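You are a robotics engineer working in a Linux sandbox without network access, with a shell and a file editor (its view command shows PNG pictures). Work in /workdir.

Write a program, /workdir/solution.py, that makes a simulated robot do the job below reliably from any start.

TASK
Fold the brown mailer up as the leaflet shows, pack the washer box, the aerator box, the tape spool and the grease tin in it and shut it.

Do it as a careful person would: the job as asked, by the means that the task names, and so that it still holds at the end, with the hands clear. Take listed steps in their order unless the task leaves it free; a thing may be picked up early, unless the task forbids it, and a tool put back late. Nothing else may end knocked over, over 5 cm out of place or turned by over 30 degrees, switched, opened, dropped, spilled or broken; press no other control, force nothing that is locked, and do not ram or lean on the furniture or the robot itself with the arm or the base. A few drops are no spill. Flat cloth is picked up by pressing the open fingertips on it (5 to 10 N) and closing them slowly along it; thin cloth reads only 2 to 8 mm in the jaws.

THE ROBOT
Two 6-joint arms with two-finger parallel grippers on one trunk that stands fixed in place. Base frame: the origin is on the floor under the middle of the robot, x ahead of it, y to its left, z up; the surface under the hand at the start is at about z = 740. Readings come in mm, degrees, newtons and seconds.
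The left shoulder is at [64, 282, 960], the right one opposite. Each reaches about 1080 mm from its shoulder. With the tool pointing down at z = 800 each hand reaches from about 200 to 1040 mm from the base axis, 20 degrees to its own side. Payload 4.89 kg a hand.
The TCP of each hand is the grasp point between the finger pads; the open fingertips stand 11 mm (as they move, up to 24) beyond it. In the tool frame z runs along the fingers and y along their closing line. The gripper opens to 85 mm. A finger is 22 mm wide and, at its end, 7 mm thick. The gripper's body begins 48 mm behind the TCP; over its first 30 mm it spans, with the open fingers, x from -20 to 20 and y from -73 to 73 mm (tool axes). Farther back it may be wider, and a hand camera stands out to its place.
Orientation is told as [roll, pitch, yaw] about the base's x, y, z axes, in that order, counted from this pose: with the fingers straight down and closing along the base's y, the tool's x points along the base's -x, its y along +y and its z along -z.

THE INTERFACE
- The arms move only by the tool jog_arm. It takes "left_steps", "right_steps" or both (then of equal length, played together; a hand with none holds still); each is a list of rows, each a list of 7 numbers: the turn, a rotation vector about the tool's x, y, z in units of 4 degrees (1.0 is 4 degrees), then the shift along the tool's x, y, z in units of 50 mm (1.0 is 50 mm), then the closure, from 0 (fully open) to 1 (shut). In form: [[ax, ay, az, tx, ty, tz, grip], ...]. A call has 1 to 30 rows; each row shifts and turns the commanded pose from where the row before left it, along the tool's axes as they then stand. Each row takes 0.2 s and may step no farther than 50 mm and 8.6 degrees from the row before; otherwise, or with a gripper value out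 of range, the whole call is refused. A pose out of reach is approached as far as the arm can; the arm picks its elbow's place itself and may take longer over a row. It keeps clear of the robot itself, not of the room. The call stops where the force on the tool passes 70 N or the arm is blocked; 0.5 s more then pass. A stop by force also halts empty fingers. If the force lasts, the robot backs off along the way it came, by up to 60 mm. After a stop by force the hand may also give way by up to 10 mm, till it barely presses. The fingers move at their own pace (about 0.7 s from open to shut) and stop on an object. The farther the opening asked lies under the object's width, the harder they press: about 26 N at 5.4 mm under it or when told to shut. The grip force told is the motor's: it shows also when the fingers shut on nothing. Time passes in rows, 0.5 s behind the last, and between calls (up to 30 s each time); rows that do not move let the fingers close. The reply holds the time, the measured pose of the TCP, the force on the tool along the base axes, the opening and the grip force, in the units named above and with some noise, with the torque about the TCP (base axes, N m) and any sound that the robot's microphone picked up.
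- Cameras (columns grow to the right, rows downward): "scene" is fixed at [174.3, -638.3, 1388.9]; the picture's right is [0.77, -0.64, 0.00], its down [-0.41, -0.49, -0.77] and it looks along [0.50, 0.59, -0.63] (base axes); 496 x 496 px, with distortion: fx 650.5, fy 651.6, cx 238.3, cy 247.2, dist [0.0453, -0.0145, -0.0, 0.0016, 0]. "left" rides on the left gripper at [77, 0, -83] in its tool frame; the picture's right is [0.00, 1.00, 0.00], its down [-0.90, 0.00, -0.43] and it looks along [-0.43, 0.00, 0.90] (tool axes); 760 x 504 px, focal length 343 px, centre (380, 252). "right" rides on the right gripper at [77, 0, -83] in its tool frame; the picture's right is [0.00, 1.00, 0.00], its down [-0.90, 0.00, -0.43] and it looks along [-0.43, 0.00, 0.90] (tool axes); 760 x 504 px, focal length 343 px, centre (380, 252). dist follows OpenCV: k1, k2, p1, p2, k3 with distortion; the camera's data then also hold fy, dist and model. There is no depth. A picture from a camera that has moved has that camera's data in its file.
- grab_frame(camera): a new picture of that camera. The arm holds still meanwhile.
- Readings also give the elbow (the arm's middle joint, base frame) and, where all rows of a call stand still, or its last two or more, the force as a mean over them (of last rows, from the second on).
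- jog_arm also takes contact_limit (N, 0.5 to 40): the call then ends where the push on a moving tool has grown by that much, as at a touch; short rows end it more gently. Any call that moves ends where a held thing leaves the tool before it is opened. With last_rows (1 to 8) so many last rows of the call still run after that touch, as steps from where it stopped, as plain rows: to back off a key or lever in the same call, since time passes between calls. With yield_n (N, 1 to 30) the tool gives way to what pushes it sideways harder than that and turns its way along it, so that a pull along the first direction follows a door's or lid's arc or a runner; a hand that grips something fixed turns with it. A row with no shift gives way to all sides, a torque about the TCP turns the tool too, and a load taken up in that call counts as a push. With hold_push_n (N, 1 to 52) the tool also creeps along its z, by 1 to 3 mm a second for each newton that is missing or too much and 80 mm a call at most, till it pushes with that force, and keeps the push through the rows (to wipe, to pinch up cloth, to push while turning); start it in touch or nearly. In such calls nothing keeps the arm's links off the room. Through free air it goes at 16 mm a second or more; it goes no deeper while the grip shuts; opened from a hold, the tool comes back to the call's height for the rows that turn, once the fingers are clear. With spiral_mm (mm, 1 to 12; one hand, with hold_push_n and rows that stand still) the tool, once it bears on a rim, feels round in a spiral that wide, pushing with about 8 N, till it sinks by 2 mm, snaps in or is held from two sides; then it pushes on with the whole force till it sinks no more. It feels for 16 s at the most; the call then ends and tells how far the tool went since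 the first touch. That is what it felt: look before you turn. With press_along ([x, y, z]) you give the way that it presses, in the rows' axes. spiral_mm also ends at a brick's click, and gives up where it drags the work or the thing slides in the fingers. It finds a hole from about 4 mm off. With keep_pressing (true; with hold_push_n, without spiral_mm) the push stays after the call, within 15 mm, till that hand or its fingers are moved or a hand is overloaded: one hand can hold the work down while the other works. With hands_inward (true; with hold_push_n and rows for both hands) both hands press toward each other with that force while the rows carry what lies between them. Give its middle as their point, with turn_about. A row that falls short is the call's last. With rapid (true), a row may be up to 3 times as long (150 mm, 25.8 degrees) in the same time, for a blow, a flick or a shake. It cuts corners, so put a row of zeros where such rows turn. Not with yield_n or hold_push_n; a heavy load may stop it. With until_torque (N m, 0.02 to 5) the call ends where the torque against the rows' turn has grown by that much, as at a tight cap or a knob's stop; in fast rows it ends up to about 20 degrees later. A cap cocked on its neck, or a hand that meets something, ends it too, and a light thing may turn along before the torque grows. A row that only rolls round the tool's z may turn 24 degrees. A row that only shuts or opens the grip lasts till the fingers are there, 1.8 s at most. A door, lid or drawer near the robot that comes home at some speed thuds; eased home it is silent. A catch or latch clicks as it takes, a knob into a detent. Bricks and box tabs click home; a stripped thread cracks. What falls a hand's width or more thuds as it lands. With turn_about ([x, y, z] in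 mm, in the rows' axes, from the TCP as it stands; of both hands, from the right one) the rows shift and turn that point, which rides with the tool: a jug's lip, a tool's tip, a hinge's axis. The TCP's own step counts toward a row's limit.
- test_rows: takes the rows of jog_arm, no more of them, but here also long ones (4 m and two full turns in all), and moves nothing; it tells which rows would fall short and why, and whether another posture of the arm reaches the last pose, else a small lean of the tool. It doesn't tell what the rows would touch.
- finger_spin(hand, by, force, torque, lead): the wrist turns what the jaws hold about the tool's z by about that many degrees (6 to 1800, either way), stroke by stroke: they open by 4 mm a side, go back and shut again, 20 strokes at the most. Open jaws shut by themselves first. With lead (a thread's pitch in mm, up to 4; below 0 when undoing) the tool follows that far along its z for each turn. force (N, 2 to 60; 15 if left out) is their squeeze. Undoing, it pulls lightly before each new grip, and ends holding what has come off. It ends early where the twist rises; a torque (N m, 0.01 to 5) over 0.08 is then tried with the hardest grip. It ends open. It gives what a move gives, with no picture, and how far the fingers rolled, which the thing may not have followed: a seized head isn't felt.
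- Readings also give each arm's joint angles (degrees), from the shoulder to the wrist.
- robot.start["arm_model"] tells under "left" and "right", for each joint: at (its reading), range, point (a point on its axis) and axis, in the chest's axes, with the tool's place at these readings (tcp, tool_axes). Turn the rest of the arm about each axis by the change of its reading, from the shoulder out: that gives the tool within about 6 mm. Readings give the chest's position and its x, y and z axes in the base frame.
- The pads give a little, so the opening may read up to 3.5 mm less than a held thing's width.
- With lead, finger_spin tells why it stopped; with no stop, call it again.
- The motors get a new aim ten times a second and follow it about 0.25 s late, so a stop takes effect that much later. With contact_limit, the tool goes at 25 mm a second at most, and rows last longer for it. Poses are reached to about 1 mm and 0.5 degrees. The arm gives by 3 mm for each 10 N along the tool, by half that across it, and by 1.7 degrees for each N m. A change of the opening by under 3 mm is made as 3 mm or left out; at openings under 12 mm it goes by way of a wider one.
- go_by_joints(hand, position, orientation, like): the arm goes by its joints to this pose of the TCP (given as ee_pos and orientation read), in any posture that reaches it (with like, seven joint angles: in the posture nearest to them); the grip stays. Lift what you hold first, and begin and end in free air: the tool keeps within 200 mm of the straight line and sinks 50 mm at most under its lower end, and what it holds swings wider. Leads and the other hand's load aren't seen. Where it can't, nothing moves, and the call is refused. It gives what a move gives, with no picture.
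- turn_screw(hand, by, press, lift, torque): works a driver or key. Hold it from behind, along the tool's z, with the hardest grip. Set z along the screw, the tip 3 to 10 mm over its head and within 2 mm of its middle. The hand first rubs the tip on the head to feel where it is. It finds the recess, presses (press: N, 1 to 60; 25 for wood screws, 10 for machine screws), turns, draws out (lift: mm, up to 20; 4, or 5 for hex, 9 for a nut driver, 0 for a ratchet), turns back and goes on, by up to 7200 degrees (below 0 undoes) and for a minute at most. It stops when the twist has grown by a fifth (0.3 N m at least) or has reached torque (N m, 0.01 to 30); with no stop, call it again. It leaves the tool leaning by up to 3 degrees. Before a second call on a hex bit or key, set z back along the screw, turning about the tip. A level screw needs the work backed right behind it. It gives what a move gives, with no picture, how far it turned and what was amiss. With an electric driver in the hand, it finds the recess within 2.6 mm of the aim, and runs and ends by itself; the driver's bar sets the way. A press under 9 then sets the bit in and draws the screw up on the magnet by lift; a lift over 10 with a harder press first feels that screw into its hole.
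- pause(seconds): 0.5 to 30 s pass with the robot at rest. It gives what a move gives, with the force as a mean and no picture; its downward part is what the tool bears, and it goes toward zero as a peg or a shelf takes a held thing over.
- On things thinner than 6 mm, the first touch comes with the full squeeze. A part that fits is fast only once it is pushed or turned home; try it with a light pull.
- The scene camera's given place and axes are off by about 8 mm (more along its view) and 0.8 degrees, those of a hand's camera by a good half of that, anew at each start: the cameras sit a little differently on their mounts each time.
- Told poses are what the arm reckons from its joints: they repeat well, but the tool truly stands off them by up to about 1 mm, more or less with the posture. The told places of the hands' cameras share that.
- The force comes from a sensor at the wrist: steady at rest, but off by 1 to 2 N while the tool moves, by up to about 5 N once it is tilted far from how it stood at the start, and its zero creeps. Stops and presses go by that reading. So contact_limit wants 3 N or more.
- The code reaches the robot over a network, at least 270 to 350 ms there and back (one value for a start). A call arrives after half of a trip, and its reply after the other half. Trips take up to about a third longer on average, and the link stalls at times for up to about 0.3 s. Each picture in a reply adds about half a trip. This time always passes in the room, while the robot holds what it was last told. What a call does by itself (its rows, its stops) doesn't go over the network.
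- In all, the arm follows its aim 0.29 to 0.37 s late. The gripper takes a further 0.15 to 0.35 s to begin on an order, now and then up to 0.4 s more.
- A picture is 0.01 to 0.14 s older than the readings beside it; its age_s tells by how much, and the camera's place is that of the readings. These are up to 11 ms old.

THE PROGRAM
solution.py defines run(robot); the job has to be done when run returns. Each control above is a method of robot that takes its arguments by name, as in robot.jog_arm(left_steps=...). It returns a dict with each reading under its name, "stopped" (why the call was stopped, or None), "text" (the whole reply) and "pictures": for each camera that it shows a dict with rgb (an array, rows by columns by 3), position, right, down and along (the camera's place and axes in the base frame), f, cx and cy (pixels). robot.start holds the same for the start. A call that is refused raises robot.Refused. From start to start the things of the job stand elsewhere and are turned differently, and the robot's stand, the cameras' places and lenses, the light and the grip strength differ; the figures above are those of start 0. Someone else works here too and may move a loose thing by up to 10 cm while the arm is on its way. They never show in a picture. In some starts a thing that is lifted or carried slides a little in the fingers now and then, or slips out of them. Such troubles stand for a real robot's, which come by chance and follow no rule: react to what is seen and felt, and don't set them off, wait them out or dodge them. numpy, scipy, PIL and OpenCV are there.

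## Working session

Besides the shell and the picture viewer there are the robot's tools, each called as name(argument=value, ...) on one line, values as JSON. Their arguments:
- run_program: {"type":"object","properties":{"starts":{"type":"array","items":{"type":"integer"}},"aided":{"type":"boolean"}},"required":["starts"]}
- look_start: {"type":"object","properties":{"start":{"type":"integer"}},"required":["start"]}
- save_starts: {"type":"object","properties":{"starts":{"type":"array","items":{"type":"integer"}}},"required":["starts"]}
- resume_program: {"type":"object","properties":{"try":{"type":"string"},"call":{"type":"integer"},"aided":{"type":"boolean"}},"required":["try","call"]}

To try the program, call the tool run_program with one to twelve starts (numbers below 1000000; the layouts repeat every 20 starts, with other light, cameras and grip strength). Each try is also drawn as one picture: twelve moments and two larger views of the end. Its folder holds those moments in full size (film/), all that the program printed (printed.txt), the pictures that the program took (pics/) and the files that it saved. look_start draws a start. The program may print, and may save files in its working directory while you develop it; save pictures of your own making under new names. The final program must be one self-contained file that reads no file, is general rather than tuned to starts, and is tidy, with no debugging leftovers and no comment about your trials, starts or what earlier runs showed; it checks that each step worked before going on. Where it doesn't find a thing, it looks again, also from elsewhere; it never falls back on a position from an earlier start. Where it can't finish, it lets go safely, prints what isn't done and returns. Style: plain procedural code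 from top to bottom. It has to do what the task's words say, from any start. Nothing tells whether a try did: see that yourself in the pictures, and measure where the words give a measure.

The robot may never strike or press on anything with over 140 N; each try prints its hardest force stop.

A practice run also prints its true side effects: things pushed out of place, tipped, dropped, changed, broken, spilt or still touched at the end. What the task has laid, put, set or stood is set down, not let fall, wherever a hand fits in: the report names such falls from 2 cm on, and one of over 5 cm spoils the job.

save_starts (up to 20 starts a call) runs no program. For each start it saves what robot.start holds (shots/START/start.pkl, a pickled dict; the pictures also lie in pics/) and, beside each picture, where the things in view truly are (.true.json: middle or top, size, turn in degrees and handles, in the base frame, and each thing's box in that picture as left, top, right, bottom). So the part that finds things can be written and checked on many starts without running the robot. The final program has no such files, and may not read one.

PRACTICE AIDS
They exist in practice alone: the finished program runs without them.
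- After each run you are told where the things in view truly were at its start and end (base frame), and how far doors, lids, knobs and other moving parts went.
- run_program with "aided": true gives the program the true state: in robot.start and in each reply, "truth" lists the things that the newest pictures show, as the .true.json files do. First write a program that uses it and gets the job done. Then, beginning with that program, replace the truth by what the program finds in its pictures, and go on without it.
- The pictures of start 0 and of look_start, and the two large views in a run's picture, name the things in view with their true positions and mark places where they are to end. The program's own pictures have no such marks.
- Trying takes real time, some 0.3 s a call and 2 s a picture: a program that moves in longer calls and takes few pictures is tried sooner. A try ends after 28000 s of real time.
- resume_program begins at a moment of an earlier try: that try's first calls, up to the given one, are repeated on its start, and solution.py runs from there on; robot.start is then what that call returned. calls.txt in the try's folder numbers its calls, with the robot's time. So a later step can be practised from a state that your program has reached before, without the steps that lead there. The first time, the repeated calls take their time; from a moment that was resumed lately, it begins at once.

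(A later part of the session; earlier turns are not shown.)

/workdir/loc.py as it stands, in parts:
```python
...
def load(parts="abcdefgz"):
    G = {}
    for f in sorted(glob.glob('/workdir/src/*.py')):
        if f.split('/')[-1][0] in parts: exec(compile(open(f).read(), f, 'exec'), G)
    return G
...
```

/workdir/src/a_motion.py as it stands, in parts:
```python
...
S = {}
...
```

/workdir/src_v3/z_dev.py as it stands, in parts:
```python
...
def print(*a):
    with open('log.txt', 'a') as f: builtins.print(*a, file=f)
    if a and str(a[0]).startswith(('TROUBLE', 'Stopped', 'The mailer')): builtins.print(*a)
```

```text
truly, at the start (base frame, mm): brown mailer middle [561.0, 174.0, 741.0], turned -91.0 degrees; washer box middle [641.0, 497.0, 749.0], turned -82.0 degrees; brown mailer inside top [565.0, 174.0, 743.0], turned -91.0 degrees; aerator box middle [718.0, -67.0, 749.0], turned -122.0 degrees; tape spool middle [511.0, 486.0, 748.0], turned -26.0 degrees; grease tin middle [473.0, -174.0, 748.0], turned -24.0 degrees; brown mailer right inner wall middle [557.0, -15.0, 741.0], turned to 0.0 degrees (shut 90.0, open 0.0); brown mailer right wall top middle [558.0, 20.0, 741.0], turned to 0.0 degrees (shut 90.0, open 0.0); brown mailer right outer wall middle [558.0, 54.0, 741.0], turned to -0.0 degrees (shut 90.0, open 0.0); brown mailer right front ear middle [472.0, 66.0, 741.0], turned to -0.0 degrees (shut 90.0, open 0.0); brown mailer right back ear middle [645.0, 63.0, 741.0], turned to 0.0 degrees (shut 90.0, open 0.0); brown mailer left inner wall middle [565.0, 363.0, 741.0], turned to 0.0 degrees (shut 90.0, open 0.0); brown mailer left wall top middle [564.0, 329.0, 741.0], turned to 0.0 degrees (shut 90.0, open 0.0); brown mailer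 left outer wall middle [564.0, 294.0, 741.0], turned to -0.0 degrees (shut 90.0, open 0.0); brown mailer right lid wing middle [734.0, 70.0, 741.0], turned to 0.0 degrees (shut 90.0, open 0.0); brown mailer left front ear middle [477.0, 286.0, 741.0], turned to -0.0 degrees (shut 90.0, open 0.0)
truly, at the end (base frame, mm): brown mailer left wall top middle [537.0, 80.0, 804.0], turned to 93.1 degrees (shut 90.0, open 0.0); brown mailer right wall top middle [467.0, -76.0, 804.0], turned to 90.6 degrees (shut 90.0, open 0.0); brown mailer left outer wall middle [538.0, 83.0, 773.0], turned to 89.6 degrees (shut 90.0, open 0.0); brown mailer right outer wall middle [466.0, -79.0, 773.0], turned to 89.6 degrees (shut 90.0, open 0.0); brown mailer left inner wall middle [535.0, 76.0, 773.0], turned to 86.2 degrees (shut 90.0, open 0.0); brown mailer left lid wing middle [533.0, 70.0, 779.0], turned to 95.5 degrees (shut 90.0, open 0.0); brown mailer right inner wall middle [469.0, -73.0, 773.0], turned to 88.8 degrees (shut 90.0, open 0.0); brown mailer right lid wing middle [472.0, -67.0, 779.0], turned to 96.2 degrees (shut 90.0, open 0.0)
truly, parts that move: brown mailer right inner wall turns from 90 (shut) to 0 (open) degrees: 0 at the start, 0 to 108.8 on the way, 88.8 at the end; brown mailer right wall top turns from 90 (shut) to 0 (open) degrees: 0 at the start, 0 to 99.6 on the way, 90.6 at the end; brown mailer right outer wall turns from 90 (shut) to 0 (open) degrees: -0 at the start, -0 to 90.4 on the way, 89.6 at the end; brown mailer right front ear turns from 90 (shut) to 0 (open) degrees: -0 at the start, -0 to 146.1 on the way, 89.5 at the end; brown mailer right back ear turns from 90 (shut) to 0 (open) degrees: 0 at the start, -29.7 to 147 on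 the way, 89.5 at the end; brown mailer left inner wall turns from 90 (shut) to 0 (open) degrees: 0 at the start, 0 to 108.2 on the way, 86.2 at the end; brown mailer left wall top turns from 90 (shut) to 0 (open) degrees: 0 at the start, 0 to 99.5 on the way, 93.1 at the end; brown mailer left outer wall turns from 90 (shut) to 0 (open) degrees: -0 at the start, -0.1 to 90.4 on the way, 89.6 at the end
The mailer is folded, packed and shut.

start 85: the program ran to its end; ended at 833 s after 350 calls; force stops 0; side effects: none; picture: runs/041_start85/film.png
truly, at the start (base frame, mm): brown mailer middle [505.0, 31.0, 741.0], turned -59.0 degrees; washer box middle [501.0, 369.0, 749.0], turned -126.0 degrees; brown mailer inside top [508.0, 33.0, 743.0], turned -59.0 degrees; aerator box middle [718.0, -110.0, 749.0], turned 146.0 degrees; tape spool middle [677.0, 360.0, 748.0], turned -164.0 degrees; grease tin middle [663.0, -360.0, 748.0], turned 49.0 degrees; brown mailer right inner wall middle [602.0, -132.0, 741.0], turned to 0.0 degrees (shut 90.0, open 0.0); brown mailer right wall top middle [584.0, -102.0, 741.0], turned to 0.0 degrees (shut 90.0, open 0.0); brown mailer right outer wall middle [566.0, -72.0, 741.0], turned to -0.0 degrees (shut 90.0, open 0.0); brown mailer right front ear middle [487.0, -108.0, 741.0], turned to -0.0 degrees (shut 90.0, open 0.0); brown mailer right back ear middle [635.0, -19.0, 741.0], turned to 0.0 degrees (shut 90.0, open 0.0); brown mailer front wall middle [429.0, -15.0, 741.0], turned to 0.0 degrees (shut 90.0, open 0.0); brown mailer right lid wing middle [706.0, 35.0, 741.0], turned to 0.0 degrees (shut 90.0, open 0.0); brown mailer left lid wing middle [603.0, 206.0, 741.0], turned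 to 0.0 degrees (shut 90.0, open 0.0); brown mailer back wall middle [580.0, 76.0, 741.0], turned to -0.0 degrees (shut 90.0, open 0.0); brown mailer tuck flap middle [725.0, 163.0, 741.0], turned to -0.0 degrees (shut 90.0, open 0.0)
truly, at the end (base frame, mm): brown mailer left wall top middle [537.0, 79.0, 804.0], turned to 92.6 degrees (shut 90.0, open 0.0); brown mailer right wall top middle [468.0, -77.0, 804.0], turned to 92.5 degrees (shut 90.0, open 0.0); brown mailer left outer wall middle [538.0, 82.0, 773.0], turned to 89.6 degrees (shut 90.0, open 0.0); brown mailer right outer wall middle [466.0, -80.0, 773.0], turned to 89.6 degrees (shut 90.0, open 0.0); brown mailer left lid wing middle [534.0, 69.0, 779.0], turned to 93.8 degrees (shut 90.0, open 0.0); brown mailer right inner wall middle [469.0, -73.0, 773.0], turned to 86.8 degrees (shut 90.0, open 0.0); brown mailer right lid wing middle [473.0, -68.0, 779.0], turned to 95.1 degrees (shut 90.0, open 0.0)
truly, parts that move: brown mailer right inner wall turns from 90 (shut) to 0 (open) degrees: 0 at the start, 0 to 109.7 on the way, 86.8 at the end; brown mailer right wall top turns from 90 (shut) to 0 (open) degrees: 0 at the start, 0 to 99.3 on the way, 92.5 at the end; brown mailer right outer wall turns from 90 (shut) to 0 (open) degrees: -0 at the start, -0 to 90.4 on the way, 89.6 at the end; brown mailer right front ear turns from 90 (shut) to 0 (open) degrees: -0 at the start, -0 to 145.2 on the way, 89.5 at the end; brown mailer right back ear turns from 90 (shut) to 0 (open) degrees: 0 at the start, -27.1 to 148.6 on the way, 89.5 at the end; brown mailer front wall turns from 90 (shut) to 0 (open) degrees: 0 at the start, -3.4 to 132.3 on the way, 89.3 at the end; brown mailer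 right lid wing turns from 90 (shut) to 0 (open) degrees: 0 at the start, 0 to 162.9 on the way, 95.1 at the end; brown mailer left lid wing turns from 90 (shut) to 0 (open) degrees: 0 at the start, -0.1 to 160.8 on the way, 93.8 at the end
The mailer is folded, packed and shut.

start 88: the program ran to its end; ended at 785 s after 339 calls; force stops 1, the hardest at 70 N; side effects: none; picture: runs/041_start88/film.png
truly, at the start (base frame, mm): brown mailer middle [531.0, -25.0, 741.0], turned -45.0 degrees; washer box middle [596.0, 263.0, 749.0], turned 40.0 degrees; brown mailer inside top [534.0, -23.0, 743.0], turned -45.0 degrees; aerator box middle [522.0, -269.0, 749.0], turned -148.0 degrees; tape spool middle [518.0, 362.0, 748.0], turned -90.0 degrees; grease tin middle [458.0, -202.0, 748.0], turned -99.0 degrees; brown mailer right front ear middle [547.0, -165.0, 741.0], turned to -0.0 degrees (shut 90.0, open 0.0); brown mailer right outer wall middle [615.0, -111.0, 741.0], turned to -0.0 degrees (shut 90.0, open 0.0); brown mailer front wall middle [469.0, -87.0, 741.0], turned to 0.0 degrees (shut 90.0, open 0.0); brown mailer right wall top middle [640.0, -135.0, 741.0], turned to 0.0 degrees (shut 90.0, open 0.0); brown mailer right inner wall middle [664.0, -160.0, 741.0], turned to 0.0 degrees (shut 90.0, open 0.0); brown mailer left lid wing middle [585.0, 169.0, 741.0], turned to 0.0 degrees (shut 90.0, open 0.0); brown mailer left back ear middle [515.0, 114.0, 741.0], turned to 0.0 degrees (shut 90.0, open 0.0); brown mailer right back ear middle [670.0, -43.0, 741.0], turned to 0.0 degrees (shut 90.0, open 0.0); brown mailer left wall top middle [422.0, 85.0, 741.0], turned to 0.0 degrees (shut 90.0, open 0.0); brown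 mailer left outer wall middle [446.0, 60.0, 741.0], turned to -0.0 degrees (shut 90.0, open 0.0)
truly, at the end (base frame, mm): brown mailer left wall top middle [538.0, 81.0, 804.0], turned to 93.5 degrees (shut 90.0, open 0.0); brown mailer right wall top middle [468.0, -75.0, 805.0], turned to 90.1 degrees (shut 90.0, open 0.0); brown mailer left outer wall middle [539.0, 84.0, 773.0], turned to 89.6 degrees (shut 90.0, open 0.0); brown mailer right outer wall middle [466.0, -78.0, 773.0], turned to 89.6 degrees (shut 90.0, open 0.0); brown mailer left inner wall middle [536.0, 77.0, 773.0], turned to 85.8 degrees (shut 90.0, open 0.0); brown mailer left lid wing middle [535.0, 71.0, 779.0], turned to 93.5 degrees (shut 90.0, open 0.0); brown mailer right inner wall middle [469.0, -71.0, 774.0], turned to 89.2 degrees (shut 90.0, open 0.0); brown mailer right lid wing middle [473.0, -65.0, 779.0], turned to 95.6 degrees (shut 90.0, open 0.0)
truly, parts that move: brown mailer right front ear turns from 90 (shut) to 0 (open) degrees: -0 at the start, -0 to 144.4 on the way, 89.5 at the end; brown mailer right outer wall turns from 90 (shut) to 0 (open) degrees: -0 at the start, -0 to 90.4 on the way, 89.6 at the end; brown mailer front wall turns from 90 (shut) to 0 (open) degrees: 0 at the start, -3.7 to 130.2 on the way, 89.3 at the end; brown mailer right wall top turns from 90 (shut) to 0 (open) degrees: 0 at the start, 0 to 99.3 on the way, 90.1 at the end; brown mailer right inner wall turns from 90 (shut) to 0 (open) degrees: 0 at the start, 0 to 109 on the way, 89.2 at the end; brown mailer left lid wing turns from 90 (shut) to 0 (open) degrees: 0 at the start, -0.2 to 160.9 on the way, 93.5 at the end; brown mailer left back ear turns from 90 (shut) to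 0 (open) degrees: 0 at the start, -25 to 145.3 on the way, 89.5 at the end; brown mailer right back ear turns from 90 (shut) to 0 (open) degrees: 0 at the start, -25 to 149.6 on the way, 89.5 at the end
The mailer is folded, packed and shut.

start 91: the program ran to its end; ended at 793 s after 320 calls; force stops 0; side effects: none; picture: runs/041_start91/film.png
truly, at the start (base frame, mm): brown mailer middle [555.0, -45.0, 741.0], turned -95.0 degrees; washer box middle [467.0, 215.0, 749.0], turned 33.0 degrees; brown mailer inside top [559.0, -45.0, 743.0], turned -95.0 degrees; aerator box middle [567.0, -407.0, 749.0], turned -43.0 degrees; tape spool middle [725.0, 304.0, 748.0], turned 73.0 degrees; grease tin middle [736.0, -258.0, 748.0], turned -108.0 degrees; brown mailer right inner wall middle [540.0, -234.0, 741.0], turned to 0.0 degrees (shut 90.0, open 0.0); brown mailer right wall top middle [542.0, -199.0, 741.0], turned to 0.0 degrees (shut 90.0, open 0.0); brown mailer left inner wall middle [571.0, 143.0, 741.0], turned to 0.0 degrees (shut 90.0, open 0.0); brown mailer right outer wall middle [545.0, -165.0, 741.0], turned to -0.0 degrees (shut 90.0, open 0.0); brown mailer right back ear middle [633.0, -162.0, 741.0], turned to 0.0 degrees (shut 90.0, open 0.0); brown mailer left wall top middle [568.0, 109.0, 741.0], turned to 0.0 degrees (shut 90.0, open 0.0); brown mailer right front ear middle [460.0, -147.0, 741.0], turned to -0.0 degrees (shut 90.0, open 0.0); brown mailer left outer wall middle [565.0, 74.0, 741.0], turned to -0.0 degrees (shut 90.0, open 0.0); brown mailer right lid wing middle [721.0, -160.0, 741.0], turned to 0.0 degrees (shut 90.0, open 0.0); brown mailer left back ear middle [651.0, 57.0, 741.0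], turned to 0.0 degrees (shut 90.0, open 0.0)
truly, at the end (base frame, mm): brown mailer right wall top middle [472.0, -80.0, 804.0], turned to 93.5 degrees (shut 90.0, open 0.0); brown mailer left wall top middle [541.0, 76.0, 804.0], turned to 91.7 degrees (shut 90.0, open 0.0); brown mailer right outer wall middle [471.0, -83.0, 773.0], turned to 89.6 degrees (shut 90.0, open 0.0); brown mailer left outer wall middle [542.0, 79.0, 773.0], turned to 89.6 degrees (shut 90.0, open 0.0); brown mailer right inner wall middle [473.0, -76.0, 773.0], turned to 85.8 degrees (shut 90.0, open 0.0); brown mailer left inner wall middle [539.0, 73.0, 773.0], turned to 87.7 degrees (shut 90.0, open 0.0); brown mailer right lid wing middle [477.0, -70.0, 779.0], turned to 95.6 degrees (shut 90.0, open 0.0); brown mailer left lid wing middle [538.0, 67.0, 779.0], turned to 94.4 degrees (shut 90.0, open 0.0)
truly, parts that move: brown mailer right inner wall turns from 90 (shut) to 0 (open) degrees: 0 at the start, 0 to 108 on the way, 85.8 at the end; brown mailer right wall top turns from 90 (shut) to 0 (open) degrees: 0 at the start, 0 to 99.6 on the way, 93.5 at the end; brown mailer left inner wall turns from 90 (shut) to 0 (open) degrees: 0 at the start, 0 to 109 on the way, 87.7 at the end; brown mailer right outer wall turns from 90 (shut) to 0 (open) degrees: -0 at the start, -0 to 90.4 on the way, 89.6 at the end; brown mailer right back ear turns from 90 (shut) to 0 (open) degrees: 0 at the start, -27.8 to 149.5 on the way, 89.5 at the end; brown mailer left wall top turns from 90 (shut) to 0 (open) degrees: 0 at the start, 0 to 99.4 on the way, 91.7 at the end; brown mailer right front ear turns from 90 (shut) to 0 (open) degrees: -0 at the start, -0 to 148.1 on the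 way, 89.5 at the end; brown mailer left outer wall turns from 90 (shut) to 0 (open) degrees: -0 at the start, -0.1 to 90.4 on the way, 89.6 at the end
The mailer is folded, packed and shut.

start 93: the program ran to its end; ended at 653 s after 294 calls; force stops 1, the hardest at 70 N; side effects: none; picture: runs/041_start93/film.png
truly, at the start (base frame, mm): brown mailer middle [619.0, -80.0, 741.0], turned -70.0 degrees; washer box middle [900.0, 285.0, 749.0], turned -46.0 degrees; brown mailer inside top [623.0, -79.0, 743.0], turned -70.0 degrees; aerator box middle [514.0, -317.0, 749.0], turned -61.0 degrees; tape spool middle [577.0, 262.0, 748.0], turned -175.0 degrees; grease tin middle [487.0, -392.0, 748.0], turned -83.0 degrees; brown mailer right inner wall middle [682.0, -258.0, 741.0], turned to 0.0 degrees (shut 90.0, open 0.0); brown mailer right wall top middle [671.0, -226.0, 741.0], turned to 0.0 degrees (shut 90.0, open 0.0); brown mailer right outer wall middle [659.0, -193.0, 741.0], turned to -0.0 degrees (shut 90.0, open 0.0); brown mailer right front ear middle [574.0, -213.0, 741.0], turned to -0.0 degrees (shut 90.0, open 0.0); brown mailer right back ear middle [737.0, -155.0, 741.0], turned to 0.0 degrees (shut 90.0, open 0.0); brown mailer left inner wall middle [555.0, 98.0, 741.0], turned to 0.0 degrees (shut 90.0, open 0.0); brown mailer left wall top middle [567.0, 66.0, 741.0], turned to 0.0 degrees (shut 90.0, open 0.0); brown mailer left outer wall middle [579.0, 33.0, 741.0], turned to -0.0 degrees (shut 90.0, open 0.0); brown mailer front wall middle [536.0, -110.0, 741.0], turned to 0.0 degrees (shut 90.0, open 0.0); brown mailer left back ear middle [664.0, 53.0, 741.0], turned to 0.0 degrees (shut 90.0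, open 0.0)
truly, at the end (base frame, mm): brown mailer middle [504.0, 0.0, 742.0], turned -89.0 degrees; washer box middle [538.0, 38.0, 752.0], turned -89.0 degrees; aerator box middle [595.0, -410.0, 749.0], turned -90.0 degrees; tape spool middle [491.0, 409.0, 748.0], turned -174.0 degrees; grease tin middle [487.0, -392.0, 748.0], turned -83.0 degrees; brown mailer left lid wing middle [528.0, 101.0, 851.0], turned to -0.1 degrees (shut 90.0, open 0.0); brown mailer right lid wing middle [531.0, -99.0, 851.0], turned to -0.8 degrees (shut 90.0, open 0.0); brown mailer left wall top middle [503.0, 86.0, 804.0], turned to 94.8 degrees (shut 90.0, open 0.0); brown mailer right wall top middle [505.0, -85.0, 804.0], turned to 91.0 degrees (shut 90.0, open 0.0); brown mailer left outer wall middle [503.0, 89.0, 773.0], turned to 89.6 degrees (shut 90.0, open 0.0); brown mailer right outer wall middle [505.0, -88.0, 773.0], turned to 89.6 degrees (shut 90.0, open 0.0); brown mailer left inner wall middle [503.0, 82.0, 773.0], turned to 84.7 degrees (shut 90.0, open 0.0); brown mailer tuck flap middle [485.0, 0.0, 920.0], turned to 0.7 degrees (shut 90.0, open 0.0); brown mailer lid middle [530.0, 1.0, 851.0], turned to 31.2 degrees (shut 90.0, open 0.0)
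truly, parts that move: brown mailer right inner wall turns from 90 (shut) to 0 (open) degrees: 0 at the start, 0 to 109 on the way, 88.4 at the end; brown mailer right wall top turns from 90 (shut) to 0 (open) degrees: 0 at the start, 0 to 98.7 on the way, 91 at the end; brown mailer right outer wall turns from 90 (shut) to 0 (open) degrees: -0 at the start, -0 to 90.4 on the way, 89.6 at the end; brown mailer right front ear turns from 90 (shut) to 0 (open) degrees: -0 at the start, -0 to 145.5 on the way, 89.5 at the end; brown mailer right back ear turns from 90 (shut) to 0 (open) degrees: 0 at the start, -23.5 to 148.9 on the way, 89.5 at the end; brown mailer left inner wall turns from 90 (shut) to 0 (open) degrees: 0 at the start, 0 to 108.9 on the way, 84.7 at the end; brown mailer left wall top turns from 90 (shut) to 0 (open) degrees: 0 at the start, 0 to 99.5 on the way, 94.8 at the end; brown mailer left outer wall turns from 90 (shut) to 0 (open) degrees: -0 at the start, -0.1 to 90.4 on the way, 89.6 at the end
Stopped: the washer box is not to be seen. Not done: pack the items, shut the mailer.

start 94: the program ran to its end; ended at 864 s after 348 calls; force stops 0; side effects: none; picture: runs/041_start94/film.png
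truly, at the start (base frame, mm): brown mailer middle [521.0, 36.0, 741.0], turned -84.0 degrees; washer box middle [528.0, 307.0, 749.0], turned -152.0 degrees; brown mailer inside top [525.0, 37.0, 743.0], turned -84.0 degrees; aerator box middle [674.0, -140.0, 749.0], turned -18.0 degrees; tape spool middle [753.0, 242.0, 748.0], turned -133.0 degrees; grease tin middle [483.0, -329.0, 748.0], turned -41.0 degrees; brown mailer left back ear middle [595.0, 155.0, 741.0], turned to 0.0 degrees (shut 90.0, open 0.0); brown mailer left inner wall middle [500.0, 224.0, 741.0], turned to 0.0 degrees (shut 90.0, open 0.0); brown mailer left wall top middle [504.0, 190.0, 741.0], turned to 0.0 degrees (shut 90.0, open 0.0); brown mailer left outer wall middle [508.0, 156.0, 741.0], turned to -0.0 degrees (shut 90.0, open 0.0); brown mailer left lid wing middle [683.0, 155.0, 741.0], turned to 0.0 degrees (shut 90.0, open 0.0); brown mailer right inner wall middle [541.0, -152.0, 741.0], turned to 0.0 degrees (shut 90.0, open 0.0); brown mailer right wall top middle [537.0, -118.0, 741.0], turned to 0.0 degrees (shut 90.0, open 0.0); brown mailer left front ear middle [423.0, 136.0, 741.0], turned to -0.0 degrees (shut 90.0, open 0.0); brown mailer back wall middle [608.0, 46.0, 741.0], turned to -0.0 degrees (shut 90.0, open 0.0); brown mailer lid middle [694.0, 55.0, 741.0], turned to -0.0 degrees (shut 90.0, open 0.0)
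truly, at the end (base frame, mm): brown mailer left wall top middle [537.0, 78.0, 804.0], turned to 92.9 degrees (shut 90.0, open 0.0); brown mailer right wall top middle [469.0, -78.0, 804.0], turned to 93.1 degrees (shut 90.0, open 0.0); brown mailer left outer wall middle [538.0, 81.0, 773.0], turned to 89.6 degrees (shut 90.0, open 0.0); brown mailer right outer wall middle [467.0, -81.0, 773.0], turned to 89.6 degrees (shut 90.0, open 0.0); brown mailer left inner wall middle [536.0, 75.0, 773.0], turned to 86.5 degrees (shut 90.0, open 0.0); brown mailer left lid wing middle [534.0, 69.0, 779.0], turned to 95.0 degrees (shut 90.0, open 0.0); brown mailer right inner wall middle [470.0, -74.0, 773.0], turned to 86.3 degrees (shut 90.0, open 0.0); brown mailer right lid wing middle [474.0, -69.0, 779.0], turned to 94.8 degrees (shut 90.0, open 0.0)
truly, parts that move: brown mailer left back ear turns from 90 (shut) to 0 (open) degrees: 0 at the start, -27.8 to 146.7 on the way, 89.5 at the end; brown mailer left inner wall turns from 90 (shut) to 0 (open) degrees: 0 at the start, 0 to 109.2 on the way, 86.5 at the end; brown mailer left wall top turns from 90 (shut) to 0 (open) degrees: 0 at the start, 0 to 99.5 on the way, 92.9 at the end; brown mailer left outer wall turns from 90 (shut) to 0 (open) degrees: -0 at the start, -0.1 to 90.4 on the way, 89.6 at the end; brown mailer left lid wing turns from 90 (shut) to 0 (open) degrees: 0 at the start, -0.1 to 162.5 on the way, 95 at the end; brown mailer right inner wall turns from 90 (shut) to 0 (open) degrees: 0 at the start, 0 to 109.2 on the way, 86.3 at the end; brown mailer right wall top turns from 90 (shut) to 0 (open) degrees: 0 at the start, 0 to 99.5 on the way, 93.1 at the end; brown mailer left front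 ear turns from 90 (shut) to 0 (open) degrees: -0 at the start, -0 to 151.4 on the way, 89.5 at the end
The mailer is folded, packed and shut.

start 96: the program ran to its end; ended at 842 s after 345 calls; force stops 0; side effects: none; picture: runs/041_start96/film.png
truly, at the start (base frame, mm): brown mailer middle [566.0, 129.0, 741.0], turned 58.0 degrees; washer box middle [446.0, 424.0, 749.0], turned 69.0 degrees; brown mailer inside top [562.0, 131.0, 743.0], turned 58.0 degrees; aerator box middle [649.0, -339.0, 749.0], turned 87.0 degrees; tape spool middle [767.0, 264.0, 748.0], turned -29.0 degrees; grease tin middle [675.0, -64.0, 748.0], turned 107.0 degrees; brown mailer right back ear middle [550.0, 268.0, 741.0], turned to 0.0 degrees (shut 90.0, open 0.0); brown mailer right wall top middle [648.0, 260.0, 741.0], turned to 0.0 degrees (shut 90.0, open 0.0); brown mailer right inner wall middle [666.0, 289.0, 741.0], turned to 0.0 degrees (shut 90.0, open 0.0); brown mailer right outer wall middle [629.0, 231.0, 741.0], turned to -0.0 degrees (shut 90.0, open 0.0); brown mailer right lid wing middle [470.0, 306.0, 741.0], turned to 0.0 degrees (shut 90.0, open 0.0); brown mailer back wall middle [491.0, 175.0, 741.0], turned to -0.0 degrees (shut 90.0, open 0.0); brown mailer right front ear middle [697.0, 176.0, 741.0], turned to -0.0 degrees (shut 90.0, open 0.0); brown mailer lid middle [418.0, 221.0, 741.0], turned to -0.0 degrees (shut 90.0, open 0.0); brown mailer left inner wall middle [466.0, -32.0, 741.0], turned to 0.0 degrees (shut 90.0, open 0.0); brown mailer left front ear middle [581.0, -10.0, 741.0], turned to -0.0 degrees (shut 90.0, open 0.0)
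truly, at the end (base frame, mm): brown mailer left wall top middle [537.0, 81.0, 804.0], turned to 92.9 degrees (shut 90.0, open 0.0); brown mailer right wall top middle [469.0, -75.0, 804.0], turned to 90.5 degrees (shut 90.0, open 0.0); brown mailer left outer wall middle [539.0, 84.0, 773.0], turned to 89.6 degrees (shut 90.0, open 0.0); brown mailer left lid wing middle [534.0, 71.0, 779.0], turned to 95.7 degrees (shut 90.0, open 0.0); brown mailer right outer wall middle [467.0, -78.0, 773.0], turned to 89.6 degrees (shut 90.0, open 0.0); brown mailer right inner wall middle [470.0, -72.0, 773.0], turned to 88.8 degrees (shut 90.0, open 0.0); brown mailer right lid wing middle [474.0, -66.0, 779.0], turned to 95.8 degrees (shut 90.0, open 0.0)
truly, parts that move: brown mailer right back ear turns from 90 (shut) to 0 (open) degrees: 0 at the start, -28.7 to 148.3 on the way, 89.5 at the end; brown mailer right wall top turns from 90 (shut) to 0 (open) degrees: 0 at the start, 0 to 99.5 on the way, 90.5 at the end; brown mailer right inner wall turns from 90 (shut) to 0 (open) degrees: 0 at the start, 0 to 109.6 on the way, 88.8 at the end; brown mailer right outer wall turns from 90 (shut) to 0 (open) degrees: -0 at the start, -0 to 90.4 on the way, 89.6 at the end; brown mailer right lid wing turns from 90 (shut) to 0 (open) degrees: 0 at the start, 0 to 164.3 on the way, 95.8 at the end; brown mailer back wall turns from 90 (shut) to 0 (open) degrees: -0 at the start, -0 to 148.5 on the way, 91.1 at the end; brown mailer right front ear turns from 90 (shut) to 0 (open) degrees: -0 at the start, -0 to 146.9 on the way, 89.5 at the end; brown mailer lid turns from 90 (shut) to 0 (open) degrees: -0 at the start, -2.2 to 91.3 on the way, 91.3 at the end
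The mailer is folded, packed and shut.

start 98: the program ran to its end; ended at 781 s after 307 calls; force stops 0; side effects: none; picture: runs/041_start98/film.png
truly, at the start (base frame, mm): brown mailer middle [599.0, -7.0, 741.0], turned -19.0 degrees; washer box middle [461.0, 253.0, 749.0], turned -115.0 degrees; brown mailer inside top [600.0, -3.0, 743.0], turned -19.0 degrees; aerator box middle [683.0, -255.0, 749.0], turned 127.0 degrees; tape spool middle [577.0, 407.0, 748.0], turned 152.0 degrees; grease tin middle [516.0, -382.0, 748.0], turned -56.0 degrees; brown mailer tuck flap middle [681.0, 237.0, 741.0], turned to -0.0 degrees (shut 90.0, open 0.0); brown mailer lid middle [655.0, 159.0, 741.0], turned to -0.0 degrees (shut 90.0, open 0.0); brown mailer left lid wing middle [560.0, 191.0, 741.0], turned to 0.0 degrees (shut 90.0, open 0.0); brown mailer right lid wing middle [750.0, 127.0, 741.0], turned to 0.0 degrees (shut 90.0, open 0.0); brown mailer back wall middle [627.0, 77.0, 741.0], turned to -0.0 degrees (shut 90.0, open 0.0); brown mailer left back ear middle [522.0, 111.0, 741.0], turned to 0.0 degrees (shut 90.0, open 0.0); brown mailer right front ear middle [675.0, -124.0, 741.0], turned to -0.0 degrees (shut 90.0, open 0.0); brown mailer right back ear middle [731.0, 40.0, 741.0], turned to 0.0 degrees (shut 90.0, open 0.0); brown mailer front wall middle [571.0, -90.0, 741.0], turned to 0.0 degrees (shut 90.0, open 0.0); brown mailer right outer wall middle [713.0, -45.0, 741.0], turned to -0.0 degrees (shut 90.0, open 0.0)
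truly, at the end (base frame, mm): brown mailer middle [500.0, 0.0, 741.0], turned -114.0 degrees; brown mailer left wall top middle [535.0, 78.0, 804.0], turned to 92.6 degrees (shut 90.0, open 0.0); brown mailer right wall top middle [465.0, -78.0, 804.0], turned to 93.2 degrees (shut 90.0, open 0.0); brown mailer left outer wall middle [536.0, 81.0, 773.0], turned to 89.6 degrees (shut 90.0, open 0.0); brown mailer right outer wall middle [464.0, -81.0, 773.0], turned to 89.6 degrees (shut 90.0, open 0.0); brown mailer left inner wall middle [533.0, 74.0, 773.0], turned to 86.8 degrees (shut 90.0, open 0.0); brown mailer right inner wall middle [467.0, -74.0, 773.0], turned to 86.1 degrees (shut 90.0, open 0.0); brown mailer right lid wing middle [470.0, -69.0, 779.0], turned to 94.3 degrees (shut 90.0, open 0.0); brown mailer left lid wing middle [532.0, 68.0, 779.0], turned to 94.7 degrees (shut 90.0, open 0.0)
truly, parts that move: brown mailer tuck flap turns from 90 (shut) to 0 (open) degrees: -0 at the start, -0 to 117.9 on the way, 88.3 at the end; brown mailer lid turns from 90 (shut) to 0 (open) degrees: -0 at the start, -3.1 to 91.3 on the way, 91.3 at the end; brown mailer left lid wing turns from 90 (shut) to 0 (open) degrees: 0 at the start, -0.1 to 162.9 on the way, 94.7 at the end; brown mailer right lid wing turns from 90 (shut) to 0 (open) degrees: 0 at the start, 0 to 161.8 on the way, 94.3 at the end; brown mailer back wall turns from 90 (shut) to 0 (open) degrees: -0 at the start, -0 to 148.2 on the way, 91.1 at the end; brown mailer left back ear turns from 90 (shut) to 0 (open) degrees: 0 at the start, -27.8 to 145 on the way, 89.5 at the end; brown mailer right front ear turns from 90 (shut) to 0 (open) degrees: -0 at the start, -0 to 146.8 on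 the way, 89.5 at the end; brown mailer right back ear turns from 90 (shut) to 0 (open) degrees: 0 at the start, -27.8 to 148.4 on the way, 89.5 at the end
The mailer is folded, packed and shut.

start 99: the program ran to its end; ended at 824 s after 332 calls; force stops 0; side effects: none; picture: runs/041_start99/film.png
truly, at the start (base frame, mm): brown mailer middle [674.0, 83.0, 741.0], turned 96.0 degrees; washer box middle [577.0, 338.0, 749.0], turned -124.0 degrees; brown mailer inside top [670.0, 82.0, 743.0], turned 96.0 degrees; aerator box middle [570.0, -112.0, 749.0], turned 66.0 degrees; tape spool middle [607.0, 450.0, 748.0], turned 45.0 degrees; grease tin middle [678.0, -216.0, 748.0], turned -86.0 degrees; brown mailer right inner wall middle [653.0, 271.0, 741.0], turned to 0.0 degrees (shut 90.0, open 0.0); brown mailer right wall top middle [657.0, 237.0, 741.0], turned to 0.0 degrees (shut 90.0, open 0.0); brown mailer left lid wing middle [512.0, -36.0, 741.0], turned to 0.0 degrees (shut 90.0, open 0.0); brown mailer left back ear middle [600.0, -36.0, 741.0], turned to 0.0 degrees (shut 90.0, open 0.0); brown mailer right outer wall middle [661.0, 202.0, 741.0], turned to -0.0 degrees (shut 90.0, open 0.0); brown mailer right front ear middle [748.0, 202.0, 741.0], turned to -0.0 degrees (shut 90.0, open 0.0); brown mailer right back ear middle [576.0, 182.0, 741.0], turned to 0.0 degrees (shut 90.0, open 0.0); brown mailer left wall top middle [692.0, -71.0, 741.0], turned to 0.0 degrees (shut 90.0, open 0.0); brown mailer left outer wall middle [688.0, -36.0, 741.0], turned to -0.0 degrees (shut 90.0, open 0.0); brown mailer left inner wall middle [695.0, -105.0, 741.0], turned to 0.0 degrees (shut 90.0, open 0.0)
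truly, at the end (base frame, mm): brown mailer left wall top middle [545.0, 81.0, 804.0], turned to 91.0 degrees (shut 90.0, open 0.0); brown mailer right wall top middle [478.0, -76.0, 804.0], turned to 90.8 degrees (shut 90.0, open 0.0); brown mailer left outer wall middle [547.0, 84.0, 773.0], turned to 89.6 degrees (shut 90.0, open 0.0); brown mailer right outer wall middle [477.0, -79.0, 773.0], turned to 89.6 degrees (shut 90.0, open 0.0); brown mailer left lid wing middle [542.0, 71.0, 779.0], turned to 94.0 degrees (shut 90.0, open 0.0); brown mailer right inner wall middle [480.0, -72.0, 773.0], turned to 88.6 degrees (shut 90.0, open 0.0); brown mailer right lid wing middle [483.0, -66.0, 779.0], turned to 95.7 degrees (shut 90.0, open 0.0)
truly, parts that move: brown mailer right inner wall turns from 90 (shut) to 0 (open) degrees: 0 at the start, 0 to 105.8 on the way, 88.6 at the end; brown mailer right wall top turns from 90 (shut) to 0 (open) degrees: 0 at the start, 0 to 99.4 on the way, 90.8 at the end; brown mailer left lid wing turns from 90 (shut) to 0 (open) degrees: 0 at the start, -0.1 to 161.6 on the way, 94 at the end; brown mailer left back ear turns from 90 (shut) to 0 (open) degrees: 0 at the start, -27.8 to 145.7 on the way, 89.5 at the end; brown mailer right outer wall turns from 90 (shut) to 0 (open) degrees: -0 at the start, -0 to 90.4 on the way, 89.6 at the end; brown mailer right front ear turns from 90 (shut) to 0 (open) degrees: -0 at the start, -0 to 144.2 on the way, 89.5 at the end; brown mailer right back ear turns from 90 (shut) to 0 (open) degrees: 0 at the start, -27.8 to 148.7 on the way, 89.5 at the end; brown mailer left wall top turns from 90 (shut) to 0 (open) degrees: 0 at the start, 0 to 99.5 on the way, 91 at the end
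The mailer is folded, packed and shut.
```

```bash
cd /workdir; for s in 83 93; do echo == $s; awk '/ left /{n=NR} {a[NR]=$0} END{for(i=n;i<=NR;i++)print a[i]}' runs/041_start$s/log.txt | cut -c1-200 | head -40; done; grep -E "ENDED|STOP stopped in row [0-9]+ \(.* hand\): the force on the tool passed" runs/041_start*/log.txt | cut -c1-170
```

```text
== 83
502.3 left      | -2 -0 y-0.1 t0
508.2 refit 1.00 by [0.9 1.3 0.1]  (568 2 -90) err 1 -1 0.2
515.8 saw 0.3 wash (686 455 126) err -0 1 -0.3
524.0 gripped 58.0  | -1 -1 y-0.2 t0
529.9 over     BW=89 | -1 -1 y-0.2 t0
533.5 down      | -1 -1 y-0.2 t0
535.6 let go    | 0 -1 y-0.2 t0
539.4 out       | 0 -1 y-0.2 t0
543.1 refit 1.00 by [-0.1  0.8 -0. ]  (568 3 -90) err 1 1 0.2
547.1 washer box area 400  | 1 -1 y-0.2 t0
550.7 saw 0.3 aera (709 -408 90) err 1 -0 -0.1
559.6 gripped 50.1  | 1 -1 y-0.2 t0
565.3 over      | 1 -1 y-0.2 t0
568.7 down     rF[1 1 2]e1  | 1 -1 y-0.2 t0
570.4 let go   rF[0 1 2]e1  | 1 -1 y-0.2 t0
574.2 out       | 1 -1 y-0.2 t0
577.8 refit 1.00 by [ 0.2 -0.7 -0. ]  (568 2 -90) err 1 0 0.2
581.8 aerator box area 88  | 0 -1 y-0.2 t0
615.6 saw 1.1 aera (601 -35 90) err 4 -1 -0.5
620.2 MOVE ENDED stopped in row 16 (right hand): the force on the tool passed its limit at 70 N (the readings are from after the stop); the commanded pose is now the measured one []
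620.2 saw 0.5 aera (600 -33 91) err 2 1 0.2
622.6 MOVE ENDED stopped in row 3 (right hand): the force on the tool passed its limit at 70 N (the readings are from after the stop); the commanded pose is now the measured one []
628.9 missed   rF[-0 1 2]e1 L=30 RIW=85 TF=42 | 7 -57 y0.8 t54
Stopped: the aerator box is not to be seen. Not done: pack the items, shut the mailer.
== 93
484.1 left      | -0 0 y-0.0 t0
489.8 refit 1.00 by [ 1.  -0.7 -0. ]  (517 0 -90) err 1 -1 -0.0
496.5 saw 0.4 wash (595 410 89) err 0 -0 -0.5
504.9 gripped 58.0  | -1 -1 y0.0 t0
510.3 over      | -1 -1 y0.0 t0
513.5 down      | -1 -1 y0.0 t0
515.1 let go    | -1 -1 y0.0 t0
518.7 out      lF[2 0 1]e1  | -1 -1 y0.0 t0
522.3 refit 1.00 by [-0.1  0.6 -0.1]  (517 1 -90) err 1 -0 -0.1
525.9 washer box area 100  | -0 -1 y0.1 t0
557.5 saw 0.7 wash (546 40 90) err 3 3 1.2
562.1 MOVE ENDED stopped in row 17 (left hand): the force on the tool passed its limit at 70 N (the readings are from after the stop); the commanded pose is now the measured one []
597.4 saw 1.2 wash (552 39 90) err 2 2 -0.1
Stopped: the washer box is not to be seen. Not done: pack the items, shut the mailer.
runs/041_start83/log.txt:620.2 MOVE ENDED stopped in row 16 (right hand): the force on the tool passed its limit at 70 N (the readings are from after the stop); the comma
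runs/041_start83/log.txt:622.6 MOVE ENDED stopped in row 3 (right hand): the force on the tool passed its limit at 70 N (the readings are from after the stop); the comman
runs/041_start84/log.txt:108.0 MOVE ENDED stopped in row 6 (left hand): the force on the tool passed its limit at 70 N (the readings are from after the stop); the command
runs/041_start88/log.txt:133.5 MOVE ENDED stopped in row 6 (left hand): the force on the tool passed its limit at 70 N (the readings are from after the stop); the command
runs/041_start93/log.txt:562.1 MOVE ENDED stopped in row 17 (left hand): the force on the tool passed its limit at 70 N (the readings are from after the stop); the comman
```

```bash
cd /workdir && grep -B4 -A5 ENDED runs/041_start84/log.txt | cut -c1-150; grep -B4 -A5 ENDED runs/041_start88/log.txt | cut -c1-150; for s in 81 82 83 84 85 88 91 93 94 96 98 99; do echo $s $(grep area runs/041_start$s/log.txt | awk '{print $5}'); done; python3 - <<'E'
import json,glob
for s,t in ((83,577),(93,522)):
    for f in sorted(glob.glob('/workdir/runs/041_start%d/pics/*.json'%s)):
        if 'true' in f: continue
        d=json.load(open(f)); 
        if d['position'][2]>1090 and abs(d['position'][1])<20: print(f, d['position'], list(d.keys()))
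E
```

```text
 95.6 set aside  | -174 561 y-1.0 t0
 95.6 saw 0.3 aera (701 -409 89) err 1 1 -0.6
100.1 blank 0.96  (561 174 269) err -0 0 -0.1
104.6 hover 0.60  (561 175 -91) err 0 1 -0.2
108.0 MOVE ENDED stopped in row 6 (left hand): the force on the tool passed its limit at 70 N (the readings are from after the stop); the commanded po
120.4 slid     lF[4 2 6]e3 rF[-2 1 4]e4  | 485 -1 y-90.0 t0
126.0 blank 0.94  (485 -1 270) err 0 -0 -0.2
130.4 hover 0.63  (485 -1 -90) err 0 -0 -0.2
137.4 slid     lF[4 -0 6]e3 rF[2 1 4]e4  | 446 -1 y-90.0 t0
143.2 blank 0.94  (446 -1 270) err 0 0 -0.2
122.5 set aside  | 25 531 y45.0 t0
122.5 saw 0.2 grea (490 -410 -2) err 0 -0 -0.0
126.2 blank 0.98  (531 -26 315) err 0 -1 -0.5
130.6 hover 0.61  (532 -26 -45) err 1 -1 -0.4
133.5 MOVE ENDED stopped in row 6 (left hand): the force on the tool passed its limit at 70 N (the readings are from after the stop); the commanded po
144.1 slid     lF[-5 3 10]e3 rF[4 -0 6]e2  | 492 1 y-88.0 t0
149.1 blank 0.95  (493 1 272) err 1 1 -0.1
153.2 hover 0.60  (493 1 -88) err 1 1 0.1
159.9 slid     lF[4 1 6]e3 rF[3 -0 5]e2  | 450 1 y-90.0 t0
164.9 blank 0.95  (450 1 270) err 0 0 -0.2
81 412 312 924 632 444 340 952 568
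82 344 216 884 640 344 132 908 596
83 400 88
84 268 296 900 644 368 292 944 652
85 392 388 916 556 532 376 976 556
88 468 340 880 648 472 292 872 652
91 328 292 944 656 408 264 920 676
93 100
94 548 0 140 924 648 424 152 856 644
96 380 292 928 640 360 348 932 704
98 372 312 924 648 176 316 968 640
99 540 360 904 620 520 368 936 612
/workdir/runs/041_start83/pics/011_right.json [471.6, 13.8, 1163.8] ['position', 'right', 'down', 'along', 'f', 'cx', 'cy', 'age_s']
/workdir/runs/041_start83/pics/244_right.json [520.6, 2.1, 1103.3] ['position', 'right', 'down', 'along', 'f', 'cx', 'cy', 'age_s']
/workdir/runs/041_start83/pics/261_left.json [521.2, 2.8, 1105.2] ['position', 'right', 'down', 'along', 'f', 'cx', 'cy', 'age_s']
/workdir/runs/041_start83/pics/278_right.json [521.1, 4.1, 1103.3] ['position', 'right', 'down', 'along', 'f', 'cx', 'cy', 'age_s']
/workdir/runs/041_start93/pics/020_left.json [445.6, -3.6, 1164.8] ['position', 'right', 'down', 'along', 'f', 'cx', 'cy', 'age_s']
/workdir/runs/041_start93/pics/246_right.json [468.9, 0.6, 1103.9] ['position', 'right', 'down', 'along', 'f', 'cx', 'cy', 'age_s']
/workdir/runs/041_start93/pics/263_left.json [468.4, 0.3, 1104.4] ['position', 'right', 'down', 'along', 'f', 'cx', 'cy', 'age_s']
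```

```bash
cd /workdir && python3 - <<'E'
import json,glob,cv2,numpy as np
ims=[]
def tops(s):
    return [f[:-5]+'.png' for f in sorted(glob.glob('/workdir/runs/041_start%d/pics/*.json'%s)) if 'true' not in f and int(f.split('/')[-1][:3])>200 and json.load(open(f))['position'][2]>1090 and abs(json.load(open(f))['position'][1])<20]
fs=[tops(83)[2],tops(93)[1],tops(94)[2],tops(94)[3],tops(82)[-1],tops(98)[-1]]
for f in fs:
    im=cv2.imread(f)[40:260,250:510]; im=cv2.resize(im,None,fx=1.7,fy=1.7,interpolation=cv2.INTER_CUBIC); cv2.putText(im,f[18:].replace('/pics/',' '),(3,14),0,.45,(0,255,255)); ims.append(im)
cv2.imwrite('v/a.png',np.vstack([np.hstack(ims[:3]),np.hstack(ims[3:])]))
E
awk '/washer box area/{n++} n>=1' runs/041_start94/log.txt | head -24 | cut -c1-150
```

```text
569.0 washer box area 548  | 0 0 y-0.4 t0
572.7 saw 0.3 aera (700 -410 90) err -0 -1 -0.1
581.2 gripped 50.0  | 0 0 y-0.4 t0
588.4 over     rF[2 -1 -1]e0  | 0 0 y-0.4 t0
590.5 out      rF[2 -1 -1]e1  | 0 0 y-0.4 t0
594.1 refit 0.98 by [ 0.  -0.5  0.1]  (504 -0 -90) err -0 -0 0.4
598.0 aerator box area 0  | -0 0 y-0.4 t0
601.7 saw 0.4 aera (494 -219 99) err -1 0 -0.1
605.7 saw 0.4 aera (494 -220 99) err -1 -1 0.4
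613.5 gripped 50.0 rF[2 -0 -1]e1  | -0 0 y-0.4 t0
618.6 over     rF[3 -1 -2]e1  | -0 0 y-0.4 t0
622.1 down     rF[2 -0 -1]e0  | -0 0 y-0.4 t0
624.2 let go   rF[2 -0 -0]e0  | -0 0 y-0.4 t0
628.1 out      rF[3 -0 -1]e0  | -0 0 y-0.4 t0
631.8 refit 0.98 by [ 0.2 -0.2 -0. ]  (504 -0 -90) err -0 -0 0.4
635.6 aerator box area 140  | -0 0 y-0.4 t0
639.3 saw 0.3 tape (701 410 4) err -0 -0 -0.0
648.5 gripped 50.0  | -0 0 y-0.4 t0
654.8 over      | -0 0 y-0.4 t0
658.3 down      | -0 0 y-0.4 t0
660.6 let go    | -0 0 y-0.4 t0
664.7 out       | -0 0 y-0.4 t0
668.4 refit 1.00 by [-0.5  0.8  0.1]  (503 0 -90) err -1 0 0.5
672.2 tape spool area 924  | 0 1 y-0.5 t0
```

View /workdir/v/a.png

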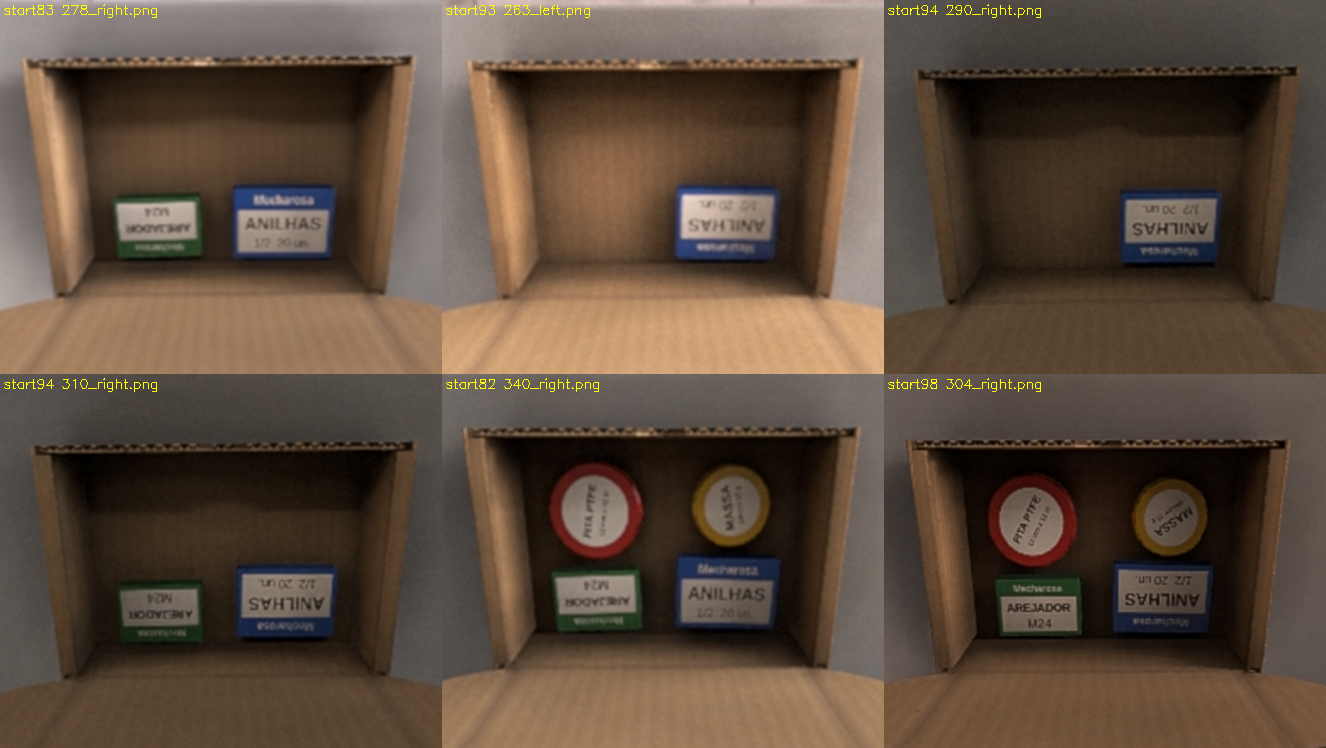

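```bash
cd /workdir && cat > vis8.py <<'E'
import json,glob,cv2,numpy as np,loc,pickle
from PIL import Image
G=loc.load('abcdefg'); S=G['S']; S['mounts']=dict(left=np.zeros(6),right=np.zeros(6)); G['mark']=lambda *a,**k:0
rows=[]
for run in sorted(glob.glob('runs/03[678]_*')+glob.glob('runs/041_*')):
    k=0
    for f in sorted(glob.glob(run+'/pics/*.json')):
        if 'true' in f or 'scene' in f: continue
        d=json.load(open(f)); p=d['position']
        if not(1098<p[2]<1110 and abs(p[1])<25 and d['along'][0]>.3 and int(f.split('/')[-1][:3])>(150 if '036' not in run else 0)): continue
        hand=f.split('_')[-1][:-5]; d['rgb']=np.array(Image.open(f[:-5]+'.png').convert('RGB'))
        v=G['view_from'](hand,d); G['set_frame'](p[0]+47,p[1],-90)
        if not G['refit'](v,G['box_edges']): print('nofit',f); continue
        floor=np.stack(np.meshgrid(np.arange(-76,77,2),np.arange(-52,53,2),[20]),axis=-1)[:,:,0]
        px=G['project'](v,G['placed'](floor,G['frame_pose']()))
        rows.append((f,k,G['sample'](v['colour'],px),G['sample'](v['light'],px))); k+=1
pickle.dump(rows,open('v/floor.pkl','wb')); print(len(rows))
E
python3 vis8.py; cat > vis9.py <<'E'
import pickle,numpy as np,loc
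G=loc.load('abcdefg'); rows=pickle.load(open('v/floor.pkl','rb'))
for j,(n,it) in enumerate(G['ITEMS'].items()):
  for mode in (0,1):
    for th in (.1,.2,.3,.42):
        pres=[];absn=[]
        for f,k,c,l in rows:
            if '036' in f or 'start94' in f or 'start33' in f: continue
            col=np.float32(it['colour'])
            if mode:
                card=np.median(c.reshape(-1,2),axis=0); c=c-card; col=col-card
            col=col/(col@col); t=c@col-2*np.abs(c@(col[::-1]*[-1,1]))
            (pres if k>j else absn).append(4*int((t>th).sum()))
        print(n,mode,th,'present',sorted(pres)[:3],'absent',sorted(absn)[-3:])
print(np.percentile([np.median(c.reshape(-1,2),axis=0) for f,k,c,l in rows],[0,50,100],axis=0))
E
python3 vis9.py
```

```text
126
washer box 0 0.1 present [548, 584, 608] absent [0, 0, 0]
washer box 0 0.2 present [456, 456, 472] absent [0, 0, 0]
washer box 0 0.3 present [240, 320, 332] absent [0, 0, 0]
washer box 0 0.42 present [96, 208, 212] absent [0, 0, 0]
washer box 1 0.1 present [2476, 2572, 2588] absent [4, 12, 16]
washer box 1 0.2 present [1372, 1376, 1432] absent [0, 0, 0]
washer box 1 0.3 present [688, 696, 696] absent [0, 0, 0]
washer box 1 0.42 present [420, 460, 464] absent [0, 0, 0]
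aerator box 0 0.1 present [368, 400, 464] absent [0, 0, 0]
aerator box 0 0.2 present [308, 332, 352] absent [0, 0, 0]
aerator box 0 0.3 present [284, 284, 292] absent [0, 0, 0]
aerator box 0 0.42 present [120, 120, 200] absent [0, 0, 0]
aerator box 1 0.1 present [764, 820, 824] absent [4, 8, 12]
aerator box 1 0.2 present [612, 708, 708] absent [0, 0, 0]
aerator box 1 0.3 present [532, 552, 560] absent [0, 0, 0]
aerator box 1 0.42 present [396, 436, 440] absent [0, 0, 0]
tape spool 0 0.1 present [1008, 1144, 1148] absent [124, 152, 240]
tape spool 0 0.2 present [964, 1032, 1032] absent [52, 80, 92]
tape spool 0 0.3 present [904, 944, 944] absent [24, 24, 36]
tape spool 0 0.42 present [824, 832, 852] absent [4, 8, 12]
tape spool 1 0.1 present [1004, 1012, 1044] absent [184, 200, 236]
tape spool 1 0.2 present [916, 932, 936] absent [40, 44, 60]
tape spool 1 0.3 present [820, 824, 852] absent [8, 8, 12]
tape spool 1 0.42 present [736, 744, 764] absent [0, 0, 4]
grease tin 0 0.1 present [1088, 1136, 1216] absent [1652, 2028, 2228]
grease tin 0 0.2 present [852, 872, 880] absent [388, 528, 596]
grease tin 0 0.3 present [720, 732, 736] absent [108, 108, 124]
grease tin 0 0.42 present [548, 568, 584] absent [24, 24, 24]
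grease tin 1 0.1 present [804, 804, 812] absent [452, 560, 564]
grease tin 1 0.2 present [684, 700, 712] absent [72, 96, 136]
grease tin 1 0.3 present [628, 636, 640] absent [12, 12, 32]
grease tin 1 0.42 present [500, 504, 508] absent [0, 0, 4]
[[0.18407166 0.21692026]
 [0.21600861 0.30010787]
 [0.25920907 0.37801778]]
```

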